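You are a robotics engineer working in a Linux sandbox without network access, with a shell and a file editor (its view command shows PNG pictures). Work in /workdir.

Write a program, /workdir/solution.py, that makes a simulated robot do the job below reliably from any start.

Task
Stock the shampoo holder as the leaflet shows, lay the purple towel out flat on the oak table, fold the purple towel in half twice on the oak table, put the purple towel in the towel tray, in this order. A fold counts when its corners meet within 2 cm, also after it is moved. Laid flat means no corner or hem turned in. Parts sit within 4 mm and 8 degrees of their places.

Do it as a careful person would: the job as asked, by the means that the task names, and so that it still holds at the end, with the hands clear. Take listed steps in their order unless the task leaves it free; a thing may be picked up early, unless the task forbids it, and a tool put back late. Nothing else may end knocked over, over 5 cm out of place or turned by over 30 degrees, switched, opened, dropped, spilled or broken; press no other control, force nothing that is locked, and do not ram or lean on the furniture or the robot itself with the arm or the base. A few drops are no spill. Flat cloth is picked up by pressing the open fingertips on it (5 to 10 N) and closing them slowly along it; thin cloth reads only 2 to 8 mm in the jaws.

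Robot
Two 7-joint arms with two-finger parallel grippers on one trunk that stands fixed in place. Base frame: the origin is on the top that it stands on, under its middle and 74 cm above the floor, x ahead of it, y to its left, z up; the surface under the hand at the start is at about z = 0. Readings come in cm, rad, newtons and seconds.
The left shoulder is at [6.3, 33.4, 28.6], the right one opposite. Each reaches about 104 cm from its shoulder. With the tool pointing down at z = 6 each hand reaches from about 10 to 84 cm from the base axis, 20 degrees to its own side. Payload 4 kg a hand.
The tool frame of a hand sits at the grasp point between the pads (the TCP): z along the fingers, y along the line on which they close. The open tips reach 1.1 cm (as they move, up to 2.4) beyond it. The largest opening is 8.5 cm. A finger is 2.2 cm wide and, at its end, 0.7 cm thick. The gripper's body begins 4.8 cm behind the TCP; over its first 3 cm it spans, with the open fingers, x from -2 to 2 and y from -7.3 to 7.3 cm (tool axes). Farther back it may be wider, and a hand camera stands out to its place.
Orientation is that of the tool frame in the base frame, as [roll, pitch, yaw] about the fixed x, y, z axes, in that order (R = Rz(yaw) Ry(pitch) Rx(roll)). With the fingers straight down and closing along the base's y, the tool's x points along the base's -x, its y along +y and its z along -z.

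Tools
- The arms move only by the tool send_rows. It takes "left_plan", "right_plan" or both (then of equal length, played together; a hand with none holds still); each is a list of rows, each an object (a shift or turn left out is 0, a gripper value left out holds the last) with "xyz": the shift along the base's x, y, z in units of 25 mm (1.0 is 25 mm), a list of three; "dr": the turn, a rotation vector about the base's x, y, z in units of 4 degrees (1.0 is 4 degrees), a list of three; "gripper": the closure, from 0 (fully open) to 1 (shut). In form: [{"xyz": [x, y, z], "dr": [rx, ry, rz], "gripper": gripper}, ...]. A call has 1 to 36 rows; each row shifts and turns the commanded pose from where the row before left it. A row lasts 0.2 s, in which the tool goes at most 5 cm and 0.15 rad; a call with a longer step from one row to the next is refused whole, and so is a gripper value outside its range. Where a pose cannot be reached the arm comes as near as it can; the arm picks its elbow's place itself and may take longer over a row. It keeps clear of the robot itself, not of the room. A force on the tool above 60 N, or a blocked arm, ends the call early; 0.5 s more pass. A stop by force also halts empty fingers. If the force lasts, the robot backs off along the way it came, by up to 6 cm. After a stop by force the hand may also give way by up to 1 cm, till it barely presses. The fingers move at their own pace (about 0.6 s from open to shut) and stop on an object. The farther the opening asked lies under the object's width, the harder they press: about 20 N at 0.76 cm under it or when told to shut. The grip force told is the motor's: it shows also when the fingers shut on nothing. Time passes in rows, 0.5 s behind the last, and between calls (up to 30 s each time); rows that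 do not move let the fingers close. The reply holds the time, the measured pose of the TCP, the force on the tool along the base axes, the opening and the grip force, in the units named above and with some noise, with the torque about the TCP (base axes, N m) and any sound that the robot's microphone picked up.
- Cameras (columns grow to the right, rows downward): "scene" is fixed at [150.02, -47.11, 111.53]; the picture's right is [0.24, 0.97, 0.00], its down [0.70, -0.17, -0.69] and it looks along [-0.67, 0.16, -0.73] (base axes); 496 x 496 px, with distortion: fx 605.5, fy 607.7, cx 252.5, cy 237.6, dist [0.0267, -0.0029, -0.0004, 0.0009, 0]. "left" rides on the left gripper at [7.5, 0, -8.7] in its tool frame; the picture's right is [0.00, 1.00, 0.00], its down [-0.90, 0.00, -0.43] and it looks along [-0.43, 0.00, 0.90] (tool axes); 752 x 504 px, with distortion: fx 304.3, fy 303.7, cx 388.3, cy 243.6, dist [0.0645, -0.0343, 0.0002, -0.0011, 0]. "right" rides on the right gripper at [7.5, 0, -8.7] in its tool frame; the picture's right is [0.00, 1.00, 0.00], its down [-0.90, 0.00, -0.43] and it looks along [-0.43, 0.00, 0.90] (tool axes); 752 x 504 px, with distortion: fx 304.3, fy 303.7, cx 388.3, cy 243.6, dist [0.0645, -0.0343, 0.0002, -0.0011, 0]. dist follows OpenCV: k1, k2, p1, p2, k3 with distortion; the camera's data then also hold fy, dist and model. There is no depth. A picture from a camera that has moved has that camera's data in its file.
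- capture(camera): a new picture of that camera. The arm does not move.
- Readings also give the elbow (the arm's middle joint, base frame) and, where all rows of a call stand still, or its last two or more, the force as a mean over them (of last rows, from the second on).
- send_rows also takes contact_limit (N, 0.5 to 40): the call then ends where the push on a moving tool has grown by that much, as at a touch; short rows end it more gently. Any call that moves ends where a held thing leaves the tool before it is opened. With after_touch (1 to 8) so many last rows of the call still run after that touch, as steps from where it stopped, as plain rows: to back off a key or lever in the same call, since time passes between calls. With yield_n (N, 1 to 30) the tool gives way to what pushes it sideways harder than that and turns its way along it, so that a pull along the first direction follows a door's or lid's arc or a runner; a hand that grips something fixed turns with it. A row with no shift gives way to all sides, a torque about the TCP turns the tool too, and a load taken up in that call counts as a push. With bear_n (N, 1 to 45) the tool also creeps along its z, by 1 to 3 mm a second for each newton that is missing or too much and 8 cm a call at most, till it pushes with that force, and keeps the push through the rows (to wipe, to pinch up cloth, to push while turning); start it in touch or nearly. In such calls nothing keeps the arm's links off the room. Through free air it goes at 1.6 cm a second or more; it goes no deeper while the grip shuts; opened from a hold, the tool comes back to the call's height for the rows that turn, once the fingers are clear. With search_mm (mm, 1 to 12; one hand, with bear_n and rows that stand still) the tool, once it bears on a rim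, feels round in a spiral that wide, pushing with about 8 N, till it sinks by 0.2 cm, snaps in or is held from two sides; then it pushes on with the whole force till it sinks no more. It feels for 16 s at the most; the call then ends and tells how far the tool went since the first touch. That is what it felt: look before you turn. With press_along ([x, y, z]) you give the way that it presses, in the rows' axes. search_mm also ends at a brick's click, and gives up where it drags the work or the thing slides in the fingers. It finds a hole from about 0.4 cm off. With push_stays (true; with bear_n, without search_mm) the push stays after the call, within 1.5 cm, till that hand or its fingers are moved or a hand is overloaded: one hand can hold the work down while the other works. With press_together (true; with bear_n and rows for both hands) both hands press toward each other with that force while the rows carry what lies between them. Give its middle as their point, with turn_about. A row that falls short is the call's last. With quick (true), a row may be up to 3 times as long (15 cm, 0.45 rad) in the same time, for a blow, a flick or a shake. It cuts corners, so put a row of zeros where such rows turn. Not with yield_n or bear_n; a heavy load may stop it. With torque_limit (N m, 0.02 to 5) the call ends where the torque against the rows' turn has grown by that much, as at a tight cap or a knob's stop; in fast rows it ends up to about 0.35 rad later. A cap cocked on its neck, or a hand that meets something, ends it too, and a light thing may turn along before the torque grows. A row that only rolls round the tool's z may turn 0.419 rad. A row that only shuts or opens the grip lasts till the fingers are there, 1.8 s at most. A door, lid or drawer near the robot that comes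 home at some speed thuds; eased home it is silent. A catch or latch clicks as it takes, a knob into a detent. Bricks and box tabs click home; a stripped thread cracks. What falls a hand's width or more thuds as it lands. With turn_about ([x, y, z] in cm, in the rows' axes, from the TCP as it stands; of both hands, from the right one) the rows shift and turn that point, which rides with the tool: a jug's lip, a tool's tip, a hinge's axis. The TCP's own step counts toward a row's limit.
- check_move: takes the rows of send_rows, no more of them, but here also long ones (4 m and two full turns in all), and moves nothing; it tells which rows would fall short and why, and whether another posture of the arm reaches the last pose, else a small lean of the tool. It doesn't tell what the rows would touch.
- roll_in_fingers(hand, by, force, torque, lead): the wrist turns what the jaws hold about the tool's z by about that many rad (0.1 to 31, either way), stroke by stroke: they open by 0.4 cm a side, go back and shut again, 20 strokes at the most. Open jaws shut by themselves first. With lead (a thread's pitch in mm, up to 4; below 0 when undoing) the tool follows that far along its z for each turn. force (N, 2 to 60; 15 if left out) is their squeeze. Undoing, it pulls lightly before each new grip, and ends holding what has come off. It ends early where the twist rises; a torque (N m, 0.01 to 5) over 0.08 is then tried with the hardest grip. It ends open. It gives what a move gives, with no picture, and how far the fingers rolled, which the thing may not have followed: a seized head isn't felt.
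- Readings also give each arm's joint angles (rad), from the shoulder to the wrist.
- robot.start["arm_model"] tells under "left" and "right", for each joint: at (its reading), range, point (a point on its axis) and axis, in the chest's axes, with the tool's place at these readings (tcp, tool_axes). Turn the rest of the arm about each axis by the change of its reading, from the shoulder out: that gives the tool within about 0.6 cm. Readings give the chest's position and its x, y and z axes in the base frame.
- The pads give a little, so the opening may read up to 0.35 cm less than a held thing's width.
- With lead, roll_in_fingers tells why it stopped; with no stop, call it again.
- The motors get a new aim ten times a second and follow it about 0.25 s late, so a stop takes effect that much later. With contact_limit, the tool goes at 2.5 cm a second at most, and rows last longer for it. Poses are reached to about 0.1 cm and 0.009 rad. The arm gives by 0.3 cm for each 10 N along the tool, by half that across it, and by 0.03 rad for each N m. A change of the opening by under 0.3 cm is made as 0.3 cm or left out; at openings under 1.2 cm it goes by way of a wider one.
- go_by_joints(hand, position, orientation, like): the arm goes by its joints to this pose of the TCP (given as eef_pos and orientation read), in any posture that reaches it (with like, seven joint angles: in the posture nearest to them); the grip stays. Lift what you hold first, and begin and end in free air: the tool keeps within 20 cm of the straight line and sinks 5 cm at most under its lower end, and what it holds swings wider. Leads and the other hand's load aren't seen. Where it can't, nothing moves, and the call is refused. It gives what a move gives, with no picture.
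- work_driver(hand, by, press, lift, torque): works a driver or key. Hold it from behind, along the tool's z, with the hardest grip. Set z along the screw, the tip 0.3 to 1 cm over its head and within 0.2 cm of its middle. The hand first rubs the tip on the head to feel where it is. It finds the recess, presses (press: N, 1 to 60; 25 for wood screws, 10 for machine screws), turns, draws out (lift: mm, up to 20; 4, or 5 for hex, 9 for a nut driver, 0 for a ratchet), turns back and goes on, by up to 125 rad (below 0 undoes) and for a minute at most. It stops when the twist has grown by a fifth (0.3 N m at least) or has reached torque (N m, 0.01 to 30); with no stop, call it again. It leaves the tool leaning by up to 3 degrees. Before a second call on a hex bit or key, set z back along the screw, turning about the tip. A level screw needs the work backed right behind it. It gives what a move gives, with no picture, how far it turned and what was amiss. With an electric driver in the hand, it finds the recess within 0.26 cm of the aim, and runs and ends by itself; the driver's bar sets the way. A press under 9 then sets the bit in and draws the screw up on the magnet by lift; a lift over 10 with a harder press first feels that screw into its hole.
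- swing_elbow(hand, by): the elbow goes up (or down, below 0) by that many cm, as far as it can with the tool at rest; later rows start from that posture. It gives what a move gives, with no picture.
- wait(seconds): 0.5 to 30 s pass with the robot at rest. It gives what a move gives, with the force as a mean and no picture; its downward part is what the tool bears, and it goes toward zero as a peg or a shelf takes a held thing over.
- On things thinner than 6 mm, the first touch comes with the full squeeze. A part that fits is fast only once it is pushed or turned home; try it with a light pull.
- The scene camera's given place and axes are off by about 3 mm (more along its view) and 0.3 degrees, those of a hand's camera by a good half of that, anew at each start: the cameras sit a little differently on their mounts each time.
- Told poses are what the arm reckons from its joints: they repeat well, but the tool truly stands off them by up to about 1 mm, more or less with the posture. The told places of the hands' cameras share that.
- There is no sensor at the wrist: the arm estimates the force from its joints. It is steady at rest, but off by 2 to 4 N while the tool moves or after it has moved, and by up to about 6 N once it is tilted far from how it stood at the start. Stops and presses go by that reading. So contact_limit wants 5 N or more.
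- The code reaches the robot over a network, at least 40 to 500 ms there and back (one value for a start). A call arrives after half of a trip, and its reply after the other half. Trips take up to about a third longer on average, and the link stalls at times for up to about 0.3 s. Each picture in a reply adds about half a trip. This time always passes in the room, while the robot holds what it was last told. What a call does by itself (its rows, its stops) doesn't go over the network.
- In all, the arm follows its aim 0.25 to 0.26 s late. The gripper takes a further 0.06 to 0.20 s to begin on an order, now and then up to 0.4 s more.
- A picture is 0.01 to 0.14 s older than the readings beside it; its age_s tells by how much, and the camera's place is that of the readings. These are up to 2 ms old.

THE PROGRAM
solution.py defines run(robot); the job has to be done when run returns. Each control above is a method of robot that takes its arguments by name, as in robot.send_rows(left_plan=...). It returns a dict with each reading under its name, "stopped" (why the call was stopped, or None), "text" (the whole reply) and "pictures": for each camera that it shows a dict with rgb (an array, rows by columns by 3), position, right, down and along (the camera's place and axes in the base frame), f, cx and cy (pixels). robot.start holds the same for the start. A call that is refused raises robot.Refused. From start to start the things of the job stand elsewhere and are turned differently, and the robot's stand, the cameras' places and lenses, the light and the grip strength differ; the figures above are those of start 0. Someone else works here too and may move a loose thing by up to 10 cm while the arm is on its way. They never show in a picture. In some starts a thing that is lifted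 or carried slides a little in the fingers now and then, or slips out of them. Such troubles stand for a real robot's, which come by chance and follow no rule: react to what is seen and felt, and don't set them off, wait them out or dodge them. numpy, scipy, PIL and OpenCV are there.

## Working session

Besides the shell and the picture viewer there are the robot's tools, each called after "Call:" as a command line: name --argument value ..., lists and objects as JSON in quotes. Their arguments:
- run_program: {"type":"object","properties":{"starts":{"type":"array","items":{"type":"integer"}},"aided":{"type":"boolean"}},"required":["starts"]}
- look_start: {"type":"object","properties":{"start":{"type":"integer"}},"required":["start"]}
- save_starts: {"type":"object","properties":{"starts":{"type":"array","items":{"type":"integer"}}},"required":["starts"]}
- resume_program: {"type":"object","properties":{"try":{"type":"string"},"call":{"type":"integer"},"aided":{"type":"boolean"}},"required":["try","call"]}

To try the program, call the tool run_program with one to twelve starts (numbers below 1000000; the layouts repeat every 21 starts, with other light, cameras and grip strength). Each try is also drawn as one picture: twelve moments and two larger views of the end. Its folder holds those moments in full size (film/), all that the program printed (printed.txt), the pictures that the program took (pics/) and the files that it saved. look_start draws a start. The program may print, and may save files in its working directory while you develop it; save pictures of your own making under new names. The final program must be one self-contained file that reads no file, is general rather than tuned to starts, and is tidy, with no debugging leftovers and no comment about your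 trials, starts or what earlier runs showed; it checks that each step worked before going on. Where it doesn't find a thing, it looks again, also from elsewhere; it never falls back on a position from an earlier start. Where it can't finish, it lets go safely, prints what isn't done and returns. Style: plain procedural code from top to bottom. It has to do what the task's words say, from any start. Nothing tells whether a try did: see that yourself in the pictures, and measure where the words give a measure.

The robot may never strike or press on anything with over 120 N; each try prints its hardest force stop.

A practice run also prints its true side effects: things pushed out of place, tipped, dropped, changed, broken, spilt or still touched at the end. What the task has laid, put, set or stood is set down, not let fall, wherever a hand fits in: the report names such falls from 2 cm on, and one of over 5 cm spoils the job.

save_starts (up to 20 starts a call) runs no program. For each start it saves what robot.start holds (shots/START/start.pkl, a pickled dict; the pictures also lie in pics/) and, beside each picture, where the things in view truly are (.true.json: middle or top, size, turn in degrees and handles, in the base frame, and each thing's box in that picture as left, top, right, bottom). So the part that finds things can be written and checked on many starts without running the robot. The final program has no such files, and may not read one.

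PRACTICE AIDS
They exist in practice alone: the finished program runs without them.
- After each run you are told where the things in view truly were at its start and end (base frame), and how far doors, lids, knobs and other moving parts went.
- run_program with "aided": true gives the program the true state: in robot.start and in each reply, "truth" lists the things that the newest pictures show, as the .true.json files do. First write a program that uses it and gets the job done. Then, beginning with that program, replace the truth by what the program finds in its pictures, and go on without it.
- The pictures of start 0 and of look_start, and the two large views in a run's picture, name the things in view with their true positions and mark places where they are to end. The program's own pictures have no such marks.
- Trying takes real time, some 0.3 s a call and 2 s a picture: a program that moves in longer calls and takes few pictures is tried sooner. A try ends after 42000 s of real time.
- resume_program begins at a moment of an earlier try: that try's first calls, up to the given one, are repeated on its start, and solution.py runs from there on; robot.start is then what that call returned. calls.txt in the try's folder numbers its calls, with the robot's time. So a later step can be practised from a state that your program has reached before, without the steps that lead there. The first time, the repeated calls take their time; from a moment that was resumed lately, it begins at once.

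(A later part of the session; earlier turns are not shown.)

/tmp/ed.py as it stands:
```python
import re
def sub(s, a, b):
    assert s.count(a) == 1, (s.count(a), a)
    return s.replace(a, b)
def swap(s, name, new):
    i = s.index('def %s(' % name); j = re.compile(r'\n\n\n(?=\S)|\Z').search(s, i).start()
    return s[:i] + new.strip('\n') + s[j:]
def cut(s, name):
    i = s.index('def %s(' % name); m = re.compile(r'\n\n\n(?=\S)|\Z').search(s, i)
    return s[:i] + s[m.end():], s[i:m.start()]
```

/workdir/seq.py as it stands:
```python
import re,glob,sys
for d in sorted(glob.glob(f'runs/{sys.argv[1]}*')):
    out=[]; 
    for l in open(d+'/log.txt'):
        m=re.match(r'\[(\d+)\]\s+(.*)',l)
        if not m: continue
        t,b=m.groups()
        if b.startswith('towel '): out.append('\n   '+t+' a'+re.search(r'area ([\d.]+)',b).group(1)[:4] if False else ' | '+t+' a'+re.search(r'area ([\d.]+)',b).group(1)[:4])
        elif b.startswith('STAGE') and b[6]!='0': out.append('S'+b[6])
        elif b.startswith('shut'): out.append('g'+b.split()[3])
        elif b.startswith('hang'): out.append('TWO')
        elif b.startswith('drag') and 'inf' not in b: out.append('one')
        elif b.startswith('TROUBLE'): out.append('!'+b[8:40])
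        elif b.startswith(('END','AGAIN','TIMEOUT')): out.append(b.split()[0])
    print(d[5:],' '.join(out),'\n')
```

Call:
run_program --starts '[164,162,166,175,182,147,148,149,150,152,153,156]' --aided true

```text
start 164: the program ran to its end; ended at 1065 s after 586 calls; force stops 0; side effects: none; picture: runs/057_start164/film.png
truly, at the start (base frame, cm): shampoo holder middle [59.2, -43.9, 1.5], turned 17.0 degrees; small shampoo bottle middle [84.6, -35.4, 5.8], turned -161.0 degrees; small rinse bottle middle [70.8, -20.9, 5.8], turned -116.0 degrees; scalp tonic bottle middle [81.2, -25.8, 5.8], turned -43.0 degrees; small mask tub middle [53.8, -19.9, 2.1], turned -89.0 degrees; scalp brush middle [75.8, -49.0, 2.4], turned -22.0 degrees; purple towel middle [39.3, -10.7, 2.1], its own corners [[40.5, -8.2, 0.3], [50.1, -10.2, 2.3], [48.8, -10.6, 5.2], [28.0, -23.7, 0.8]], 30% lying open; oak table top [28.8, -22.1, 0.0], turned 135.0 degrees; towel tray top [15.9, 16.6, 0.5], turned 135.0 degrees; shampoo holder leaflet middle [34.3, -57.8, 13.3], turned 130.0 degrees
truly, at the end (base frame, cm): shampoo holder middle [59.2, -43.9, 1.5], turned 17.0 degrees; small shampoo bottle middle [52.6, -42.2, 6.6], turned -98.0 degrees; small rinse bottle middle [58.2, -40.6, 6.6], turned 96.0 degrees; scalp tonic bottle middle [64.0, -38.9, 6.6], turned 166.0 degrees; small mask tub middle [56.2, -47.9, 2.9], turned -44.0 degrees; scalp brush middle [63.9, -45.6, 3.2], turned 38.0 degrees; purple towel middle [15.7, 17.6, 1.7], its own corners [[26.9, 22.9, 1.3], [26.1, 21.0, 0.7], [27.7, 20.7, 2.0], [27.9, 21.8, 1.7]], 27% lying open; oak table top [28.8, -22.1, 0.0], turned 135.0 degrees; towel tray top [15.9, 16.6, 0.5],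 turned 135.0 degrees; towel tray middle [15.9, 16.6, 1.1], turned 135.0 degrees

start 162: the program ran to its end; ended at 1402 s after 703 calls; force stops 0; side effects: none; picture: runs/057_start162/film.png
truly, at the start (base frame, cm): shampoo holder middle [58.6, -35.8, 1.5], turned 5.0 degrees; small shampoo bottle middle [86.5, -22.2, 5.8], turned 2.0 degrees; small rinse bottle middle [71.3, -47.3, 5.8], turned -13.0 degrees; scalp tonic bottle middle [76.7, -30.5, 5.8], turned -22.0 degrees; small mask tub middle [75.8, -40.0, 2.1], turned 119.0 degrees; scalp brush middle [57.3, -15.6, 2.4], turned 60.0 degrees; purple towel middle [69.7, 7.9, 2.2], its own corners [[72.3, 7.9, 0.3], [76.9, -0.3, 2.6], [75.2, 0.3, 5.2], [52.4, 9.2, 0.8]], 31% lying open; oak table top [54.8, 4.0, 0.0], turned 90.0 degrees; towel tray top [73.0, 40.5, 0.5], turned 90.0 degrees; shampoo holder leaflet middle [33.2, -15.1, 13.3], turned 91.0 degrees
truly, at the end (base frame, cm): shampoo holder middle [58.6, -35.8, 1.5], turned 4.0 degrees; small shampoo bottle middle [52.3, -32.6, 6.6], turned 74.0 degrees; small rinse bottle middle [58.2, -32.1, 6.6], turned 153.0 degrees; scalp tonic bottle middle [64.2, -31.7, 6.6], turned 128.0 degrees; small mask tub middle [54.9, -38.9, 2.9], turned -102.0 degrees; scalp brush middle [62.7, -38.3, 3.2], turned 90.0 degrees; purple towel middle [36.0, 38.0, 0.3], its own corners [[49.0, 59.6, 1.7], [23.3, 59.8, 0.3], [22.7, 16.3, 0.3], [48.9, 16.7, 1.8]], 100% lying open; oak table top [54.8, 4.0, 0.0], turned 90.0 degrees; towel tray top [73.0, 40.5, 0.5], turned 90.0 degrees; shampoo holder leaflet middle [33.2, -15.1, 13.3], turned 91.0 degrees; towel tray middle [73.0, 40.5, 1.1], turned 90.0 degrees

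start 166: the program ran to its end; ended at 1425 s after 687 calls; force stops 0; side effects: none; picture: runs/057_start166/film.png
truly, at the start (base frame, cm): shampoo holder middle [60.0, -21.4, 1.5], turned 177.0 degrees; small shampoo bottle middle [76.0, -16.2, 5.8], turned -100.0 degrees; small rinse bottle middle [74.4, -27.2, 5.8], turned 44.0 degrees; scalp tonic bottle middle [67.9, 0.2, 5.8], turned 43.0 degrees; small mask tub middle [69.7, -39.3, 2.1], turned 120.0 degrees; scalp brush middle [85.6, -22.8, 2.4], turned -139.0 degrees; purple towel middle [63.3, 19.8, 2.1], its own corners [[66.5, 21.6, 0.3], [73.1, 15.6, 2.9], [71.1, 14.3, 4.4], [46.1, 16.3, 0.8]], 29% lying open; oak table top [54.8, 14.0, 0.0], turned 90.0 degrees; towel tray top [73.0, 50.5, 0.5], turned 90.0 degrees; shampoo holder leaflet middle [37.0, -15.0, 13.3], turned 87.0 degrees
truly, at the end (base frame, cm): shampoo holder middle [60.0, -21.3, 1.5], turned 177.0 degrees; small shampoo bottle middle [65.7, -25.2, 6.6], turned -55.0 degrees; small rinse bottle middle [59.8, -24.8, 6.6], turned 59.0 degrees; scalp tonic bottle middle [53.8, -24.5, 6.6], turned 12.0 degrees; small mask tub middle [64.0, -18.6, 2.9], turned -1.0 degrees; scalp brush middle [56.1, -18.3, 3.2], turned 101.0 degrees; purple towel middle [40.2, 29.0, 0.6], its own corners [[33.7, 6.5, 0.3], [20.9, 27.5, 0.4], [50.5, 52.3, 0.3], [31.1, 34.1, 0.9]], 64% lying open; oak table top [54.8, 14.0, 0.0], turned 90.0 degrees; towel tray top [73.0, 50.5, 0.5], turned 90.0 degrees; towel tray middle [73.0, 50.5, 1.1], turned 90.0 degrees; shampoo holder leaflet middle [37.0, -15.0, 13.3], turned 87.0 degrees

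start 175: the program ran to its end; ended at 1447 s after 583 calls; force stops 0; side effects: none; picture: runs/057_start175/film.png
truly, at the start (base frame, cm): shampoo holder middle [48.9, -38.9, 1.5], turned -13.0 degrees; small shampoo bottle middle [64.0, -28.7, 5.8], turned 175.0 degrees; small rinse bottle middle [55.0, -10.0, 5.8], turned -41.0 degrees; scalp tonic bottle middle [75.5, -28.3, 5.8], turned -164.0 degrees; small mask tub middle [60.0, -22.0, 2.1], turned -137.0 degrees; scalp brush middle [82.2, -33.8, 2.4], turned 76.0 degrees; purple towel middle [40.6, -11.9, 2.1], its own corners [[41.3, -8.4, 0.3], [50.4, -7.9, 2.7], [50.2, -10.0, 4.5], [31.6, -27.0, 0.7]], 29% lying open; oak table top [28.8, -22.1, 0.0], turned 135.0 degrees; towel tray top [15.9, 16.6, 0.5], turned 135.0 degrees; shampoo holder leaflet middle [34.7, -56.8, 13.3], turned 136.0 degrees; towel tray middle [15.9, 16.6, 1.1], turned 135.0 degrees
truly, at the end (base frame, cm): shampoo holder middle [48.9, -38.9, 1.5], turned -13.0 degrees; small shampoo bottle middle [44.0, -34.1, 6.6], turned 130.0 degrees; small rinse bottle middle [49.7, -35.4, 6.6], turned 65.0 degrees; scalp tonic bottle middle [55.6, -36.8, 6.6], turned -29.0 degrees; small mask tub middle [44.4, -40.7, 2.9], turned -92.0 degrees; scalp brush middle [52.0, -42.6, 3.2], turned 106.0 degrees; purple towel middle [32.5, -17.4, 1.6], its own corners [[23.9, -8.2, 0.3], [44.5, -11.3, 0.3], [35.5, -3.2, 0.9], [35.4, -11.1, 2.3]], 35% lying open; oak table top [28.8, -22.1, 0.0], turned 135.0 degrees; towel tray top [15.9, 16.6, 0.5], turned 135.0 degrees; shampoo holder leaflet middle [34.7, -56.8, 13.3], turned 136.0 degrees; towel tray middle [15.9, 16.6, 1.1], turned 135.0 degrees

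start 182: the program ran to its end; ended at 1417 s after 661 calls; force stops 0; side effects: none; picture: runs/057_start182/film.png
truly, at the start (base frame, cm): shampoo holder middle [49.3, -36.4, 1.5], turned -130.0 degrees; small shampoo bottle middle [46.3, -20.5, 5.8], turned -17.0 degrees; small rinse bottle middle [56.7, -19.2, 5.8], turned 105.0 degrees; scalp tonic bottle middle [69.3, -34.8, 5.8], turned 162.0 degrees; small mask tub middle [63.7, -25.8, 2.1], turned -153.0 degrees; scalp brush middle [76.0, -29.7, 2.4], turned 150.0 degrees; purple towel middle [30.8, -12.0, 2.2], its own corners [[32.0, -9.1, 0.3], [40.9, -9.1, 2.9], [40.0, -10.5, 4.4], [20.3, -26.2, 0.8]], 30% lying open; oak table top [28.8, -22.1, 0.0], turned 135.0 degrees; towel tray top [15.9, 16.6, 0.5], turned 135.0 degrees; shampoo holder leaflet middle [34.2, -57.1, 13.3], turned 124.0 degrees; towel tray middle [15.9, 16.6, 1.1], turned 135.0 degrees
truly, at the end (base frame, cm): shampoo holder middle [49.3, -36.4, 1.5], turned -130.0 degrees; small shampoo bottle middle [56.0, -34.1, 6.6], turned -47.0 degrees; small rinse bottle middle [52.0, -38.8, 6.6], turned 106.0 degrees; scalp tonic bottle middle [48.3, -43.3, 6.6], turned 177.0 degrees; small mask tub middle [49.7, -31.5, 2.9], turned 42.0 degrees; scalp brush middle [44.5, -37.5, 3.2], turned -72.0 degrees; purple towel middle [21.2, -14.6, 2.4], its own corners [[21.5, -13.9, 0.2], [22.6, -17.3, 0.3], [17.5, -12.2, 0.3], [19.0, -12.0, 1.0]], 20% lying open; oak table top [28.8, -22.1, 0.0], turned 135.0 degrees; towel tray top [15.9, 16.6, 0.5], turned 135.0 degrees; shampoo holder leaflet middle [34.2, -57.1, 13.3], turned 124.0 degrees; towel tray middle [15.9, 16.6, 1.1], turned 135.0 degrees

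start 147: the program ran to its end; ended at 1407 s after 661 calls; force stops 0; side effects: none; picture: runs/057_start147/film.png
truly, at the start (base frame, cm): shampoo holder middle [52.1, -43.3, 1.5], turned 18.0 degrees; small shampoo bottle middle [47.0, -20.2, 5.8], turned -91.0 degrees; small rinse bottle middle [83.6, -37.1, 5.8], turned -33.0 degrees; scalp tonic bottle middle [71.3, -24.8, 5.8], turned -2.0 degrees; small mask tub middle [71.7, -48.1, 2.1], turned 42.0 degrees; scalp brush middle [57.2, -13.7, 2.4], turned 52.0 degrees; purple towel middle [29.9, -10.4, 2.1], its own corners [[32.3, -7.9, 0.3], [40.0, -11.4, 2.7], [38.8, -13.5, 4.5], [15.0, -20.2, 0.8]], 31% lying open; oak table top [28.8, -22.1, 0.0], turned 135.0 degrees; towel tray top [15.9, 16.6, 0.5], turned 135.0 degrees; shampoo holder leaflet middle [34.9, -60.6, 13.3], turned 129.0 degrees
truly, at the end (base frame, cm): shampoo holder middle [52.1, -43.3, 1.5], turned 18.0 degrees; small shampoo bottle middle [45.4, -41.7, 6.6], turned -121.0 degrees; small rinse bottle middle [51.0, -39.9, 6.6], turned 149.0 degrees; scalp tonic bottle middle [56.6, -38.0, 6.6], turned 147.0 degrees; small mask tub middle [49.3, -47.3, 2.9], turned 116.0 degrees; scalp brush middle [56.7, -44.9, 3.2], turned 82.0 degrees; purple towel middle [15.3, 19.0, 1.7], its own corners [[26.4, 22.8, 0.7], [26.7, 24.2, 1.2], [27.2, 23.8, 1.7], [26.2, 23.4, 2.5]], 27% lying open; oak table top [28.8, -22.1, 0.0], turned 135.0 degrees; towel tray top [15.9, 16.6, 0.5], turned 135.0 degrees; shampoo holder leaflet middle [34.9, -60.6, 13.3], turned 129.0 degrees

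start 148: the program ran to its end; ended at 1407 s after 619 calls; force stops 0; side effects: none; picture: runs/057_start148/film.png
truly, at the start (base frame, cm): shampoo holder middle [50.1, -29.2, 1.5], turned -70.0 degrees; small shampoo bottle middle [71.2, -28.0, 5.8], turned 10.0 degrees; small rinse bottle middle [64.3, -33.6, 5.8], turned 174.0 degrees; scalp tonic bottle middle [47.0, -13.5, 5.8], turned 113.0 degrees; small mask tub middle [64.9, -45.0, 2.1], turned -85.0 degrees; scalp brush middle [76.7, -3.6, 2.4], turned -68.0 degrees; purple towel middle [64.3, 11.5, 2.1], its own corners [[67.2, 12.3, 0.3], [72.4, 5.2, 2.8], [70.3, 4.5, 4.1], [46.3, 11.0, 0.7]], 31% lying open; oak table top [49.8, 9.0, 0.0], turned 90.0 degrees; towel tray top [68.0, 45.5, 0.5], turned 90.0 degrees; shampoo holder leaflet middle [27.8, -25.0, 13.3], turned 94.0 degrees
truly, at the end (base frame, cm): shampoo holder middle [50.1, -29.2, 1.5], turned -70.0 degrees; small shampoo bottle middle [51.4, -22.4, 6.6], turned -125.0 degrees; small rinse bottle middle [53.4, -28.0, 6.6], turned -111.0 degrees; scalp tonic bottle middle [55.4, -33.6, 6.6], turned 158.0 degrees; small mask tub middle [46.0, -26.5, 2.9], turned -70.0 degrees; scalp brush middle [48.6, -33.8, 3.2], turned -8.0 degrees; purple towel middle [28.5, 35.5, 1.3], its own corners [[29.7, 61.2, 0.3], [32.6, 39.0, 0.3], [31.8, 11.9, 0.3], [20.7, 23.3, 1.0]], 44% lying open; oak table top [49.8, 9.0, 0.0], turned 90.0 degrees; towel tray top [68.0, 45.5, 0.5], turned 90.0 degrees; towel tray middle [68.0, 45.5, 1.1], turned 90.0 degrees; shampoo holder leaflet middle [27.8, -25.0, 13.3], turned 94.0 degrees

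start 149: the program ran to its end; ended at 1427 s after 702 calls; force stops 0; side effects: none; picture: runs/057_start149/film.png
truly, at the start (base frame, cm): shampoo holder middle [57.8, -24.8, 1.5], turned -141.0 degrees; small shampoo bottle middle [62.6, -3.7, 5.8], turned 175.0 degrees; small rinse bottle middle [73.7, -34.7, 5.8], turned -20.0 degrees; scalp tonic bottle middle [49.6, 1.6, 5.8], turned -165.0 degrees; small mask tub middle [75.1, -11.6, 2.1], turned 146.0 degrees; scalp brush middle [75.5, -25.8, 2.4], turned 100.0 degrees; purple towel middle [59.7, 17.1, 2.2], its own corners [[63.6, 16.7, 0.3], [65.7, 8.3, 2.5], [63.6, 8.0, 3.9], [42.9, 22.4, 0.7]], 29% lying open; oak table top [49.8, 19.0, 0.0], turned 90.0 degrees; towel tray top [68.0, 55.5, 0.5], turned 90.0 degrees; shampoo holder leaflet middle [33.6, -8.6, 13.3], turned 92.0 degrees
truly, at the end (base frame, cm): shampoo holder middle [57.8, -24.8, 1.5], turned -141.0 degrees; small shampoo bottle middle [64.6, -23.8, 6.6], turned 160.0 degrees; small rinse bottle middle [60.1, -27.5, 6.6], turned -4.0 degrees; scalp tonic bottle middle [55.4, -31.3, 6.6], turned -124.0 degrees; small mask tub middle [58.9, -20.0, 2.9], turned 67.0 degrees; scalp brush middle [52.9, -25.1, 3.2], turned 40.0 degrees; purple towel middle [27.1, 37.8, 0.7], its own corners [[37.9, 49.4, 0.6], [20.4, 62.0, 1.9], [43.7, 26.3, 0.3], [21.1, 13.1, 0.3]], 64% lying open; oak table top [49.8, 19.0, 0.0], turned 90.0 degrees; towel tray top [68.0, 55.5, 0.5], turned 90.0 degrees; shampoo holder leaflet middle [33.6, -8.6, 13.3], turned 92.0 degrees

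start 150: the program ran to its end; ended at 1400 s after 675 calls; force stops 0; side effects: none; picture: runs/057_start150/film.png
truly, at the start (base frame, cm): shampoo holder middle [46.1, -39.5, 1.5], turned -41.0 degrees; small shampoo bottle middle [38.4, -26.0, 5.8], turned -22.0 degrees; small rinse bottle middle [59.9, -26.4, 5.8], turned -144.0 degrees; scalp tonic bottle middle [61.8, -13.5, 5.8], turned 25.0 degrees; small mask tub middle [66.1, -19.7, 2.1], turned 158.0 degrees; scalp brush middle [80.1, -25.5, 2.4], turned -63.0 degrees; purple towel middle [42.6, -11.6, 2.1], its own corners [[45.6, -9.1, 0.3], [53.1, -13.7, 3.4], [51.7, -15.4, 4.5], [27.6, -20.3, 0.7]], 29% lying open; oak table top [28.8, -22.1, 0.0], turned 135.0 degrees; towel tray top [15.9, 16.6, 0.5], turned 135.0 degrees; shampoo holder leaflet middle [37.4, -62.5, 13.3], turned 127.0 degrees; towel tray middle [15.9, 16.6, 1.1], turned 135.0 degrees
truly, at the end (base frame, cm): shampoo holder middle [46.1, -39.5, 1.5], turned -41.0 degrees; small shampoo bottle middle [44.0, -32.8, 6.6], turned -36.0 degrees; small rinse bottle middle [48.5, -36.8, 6.6], turned -54.0 degrees; scalp tonic bottle middle [53.0, -40.7, 6.6], turned 71.0 degrees; small mask tub middle [41.1, -39.1, 2.9], turned 143.0 degrees; scalp brush middle [47.1, -44.2, 3.2], turned -18.0 degrees; purple towel middle [34.6, -11.5, 1.1], its own corners [[55.9, -0.5, 2.4], [33.3, 7.8, 0.8], [21.9, -33.6, 0.3], [27.3, -14.4, 0.3]], 47% lying open; oak table top [28.8, -22.1, 0.0], turned 135.0 degrees; towel tray top [15.9, 16.6, 0.5], turned 135.0 degrees; shampoo holder leaflet middle [37.4, -62.5, 13.3], turned 127.0 degrees; towel tray middle [15.9, 16.6, 1.1], turned 135.0 degrees

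start 152: the program ran to its end; ended at 1411 s after 695 calls; force stops 0; side effects: none; picture: runs/057_start152/film.png
truly, at the start (base frame, cm): shampoo holder middle [52.4, -45.7, 1.5], turned -53.0 degrees; small shampoo bottle middle [55.8, -24.8, 5.8], turned 27.0 degrees; small rinse bottle middle [48.6, -19.8, 5.8], turned -9.0 degrees; scalp tonic bottle middle [67.2, -37.3, 5.8], turned -55.0 degrees; small mask tub middle [72.4, -47.6, 2.1], turned -179.0 degrees; scalp brush middle [59.9, -17.5, 2.4], turned -56.0 degrees; purple towel middle [38.2, -17.8, 2.2], its own corners [[39.0, -14.9, 0.3], [48.2, -14.0, 1.9], [47.4, -15.5, 5.0], [30.4, -33.5, 0.8]], 30% lying open; oak table top [28.8, -22.1, 0.0], turned 135.0 degrees; towel tray top [15.9, 16.6, 0.5], turned 135.0 degrees; shampoo holder leaflet middle [26.0, -55.1, 13.3], turned 136.0 degrees
truly, at the end (base frame, cm): shampoo holder middle [52.5, -45.6, 1.5], turned -54.0 degrees; small shampoo bottle middle [51.9, -38.6, 6.6], turned -49.0 degrees; small rinse bottle middle [55.5, -43.5, 6.6], turned 51.0 degrees; scalp tonic bottle middle [59.1, -48.3, 6.6], turned 36.0 degrees; small mask tub middle [47.9, -44.1, 2.9], turned -74.0 degrees; scalp brush middle [52.6, -50.5, 3.2], turned -71.0 degrees; purple towel middle [45.3, -5.9, 0.9], its own corners [[20.0, -1.7, 0.8], [40.3, 15.0, 0.3], [62.1, -22.1, 0.3], [48.6, -11.8, 0.3]], 53% lying open; oak table top [28.8, -22.1, 0.0], turned 135.0 degrees; towel tray top [15.9, 16.6, 0.5], turned 135.0 degrees; towel tray middle [15.9, 16.6, 1.1], turned 135.0 degrees

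start 153: the program ran to its end; ended at 1351 s after 675 calls; force stops 0; side effects: none; picture: runs/057_start153/film.png
truly, at the start (base frame, cm): shampoo holder middle [56.6, -16.7, 1.5], turned -129.0 degrees; small shampoo bottle middle [83.9, -24.4, 5.8], turned 129.0 degrees; small rinse bottle middle [46.7, -34.1, 5.8], turned -75.0 degrees; scalp tonic bottle middle [76.5, -29.5, 5.8], turned -37.0 degrees; small mask tub middle [62.8, -33.1, 2.1], turned -77.0 degrees; scalp brush middle [74.3, -39.1, 2.4], turned -149.0 degrees; purple towel middle [66.2, 6.5, 2.1], its own corners [[69.6, 7.5, 0.3], [74.8, 0.0, 3.2], [72.4, -1.0, 4.5], [49.1, 8.1, 0.7]], 29% lying open; oak table top [49.8, 4.0, 0.0], turned 90.0 degrees; towel tray top [68.0, 40.5, 0.5], turned 90.0 degrees; shampoo holder leaflet middle [31.5, -19.6, 13.3], turned 90.0 degrees
truly, at the end (base frame, cm): shampoo holder middle [56.6, -16.7, 1.5], turned -129.0 degrees; small shampoo bottle middle [63.2, -14.3, 6.6], turned 38.0 degrees; small rinse bottle middle [59.3, -19.0, 6.6], turned -89.0 degrees; scalp tonic bottle middle [55.7, -23.6, 6.6], turned -23.0 degrees; small mask tub middle [56.8, -11.7, 2.9], turned 178.0 degrees; scalp brush middle [51.9, -17.8, 3.2], turned 136.0 degrees; purple towel middle [68.0, 40.4, 1.6], its own corners [[79.6, 36.2, 1.9], [77.6, 37.3, 2.5], [79.0, 35.4, 0.7], [80.0, 36.2, 1.3]], 26% lying open; oak table top [49.8, 4.0, 0.0], turned 90.0 degrees; towel tray top [68.0, 40.5, 0.5], turned 90.0 degrees; towel tray middle [68.0, 40.5, 1.1], turned 90.0 degrees

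start 156: the program ran to its end; ended at 1401 s after 665 calls; force stops 0; side effects: none; picture: runs/057_start156/film.png
truly, at the start (base frame, cm): shampoo holder middle [55.1, -7.7, 1.5], turned -173.0 degrees; small shampoo bottle middle [80.9, -20.1, 5.8], turned 145.0 degrees; small rinse bottle middle [68.6, -23.3, 5.8], turned 115.0 degrees; scalp tonic bottle middle [64.9, -34.2, 5.8], turned 108.0 degrees; small mask tub middle [68.9, -1.9, 2.1], turned -178.0 degrees; scalp brush middle [77.1, -29.9, 2.4], turned 63.0 degrees; purple towel middle [61.9, 10.2, 2.0], its own corners [[65.3, 10.2, 0.3], [67.9, 2.0, 2.8], [66.5, 2.3, 4.6], [45.0, 14.5, 0.8]], 31% lying open; oak table top [49.8, 14.0, 0.0], turned 90.0 degrees; towel tray top [68.0, 50.5, 0.5], turned 90.0 degrees
truly, at the end (base frame, cm): shampoo holder middle [55.1, -7.7, 1.5], turned -173.0 degrees; small shampoo bottle middle [61.4, -10.5, 6.6], turned 85.0 degrees; small rinse bottle middle [55.5, -11.2, 6.6], turned -114.0 degrees; scalp tonic bottle middle [49.6, -12.0, 6.6], turned -101.0 degrees; small mask tub middle [58.5, -4.3, 2.9], turned 77.0 degrees; scalp brush middle [50.9, -5.2, 3.2], turned -42.0 degrees; purple towel middle [36.4, 48.0, 1.2], its own corners [[39.2, 26.6, 0.3], [34.3, 36.1, 0.3], [36.7, 67.2, 0.3], [45.3, 61.1, 0.3]], 41% lying open; oak table top [49.8, 14.0, 0.0], turned 90.0 degrees; towel tray top [68.0, 50.5, 0.5], turned 90.0 degrees; towel tray middle [68.0, 50.5, 1.1], turned 90.0 degrees
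```

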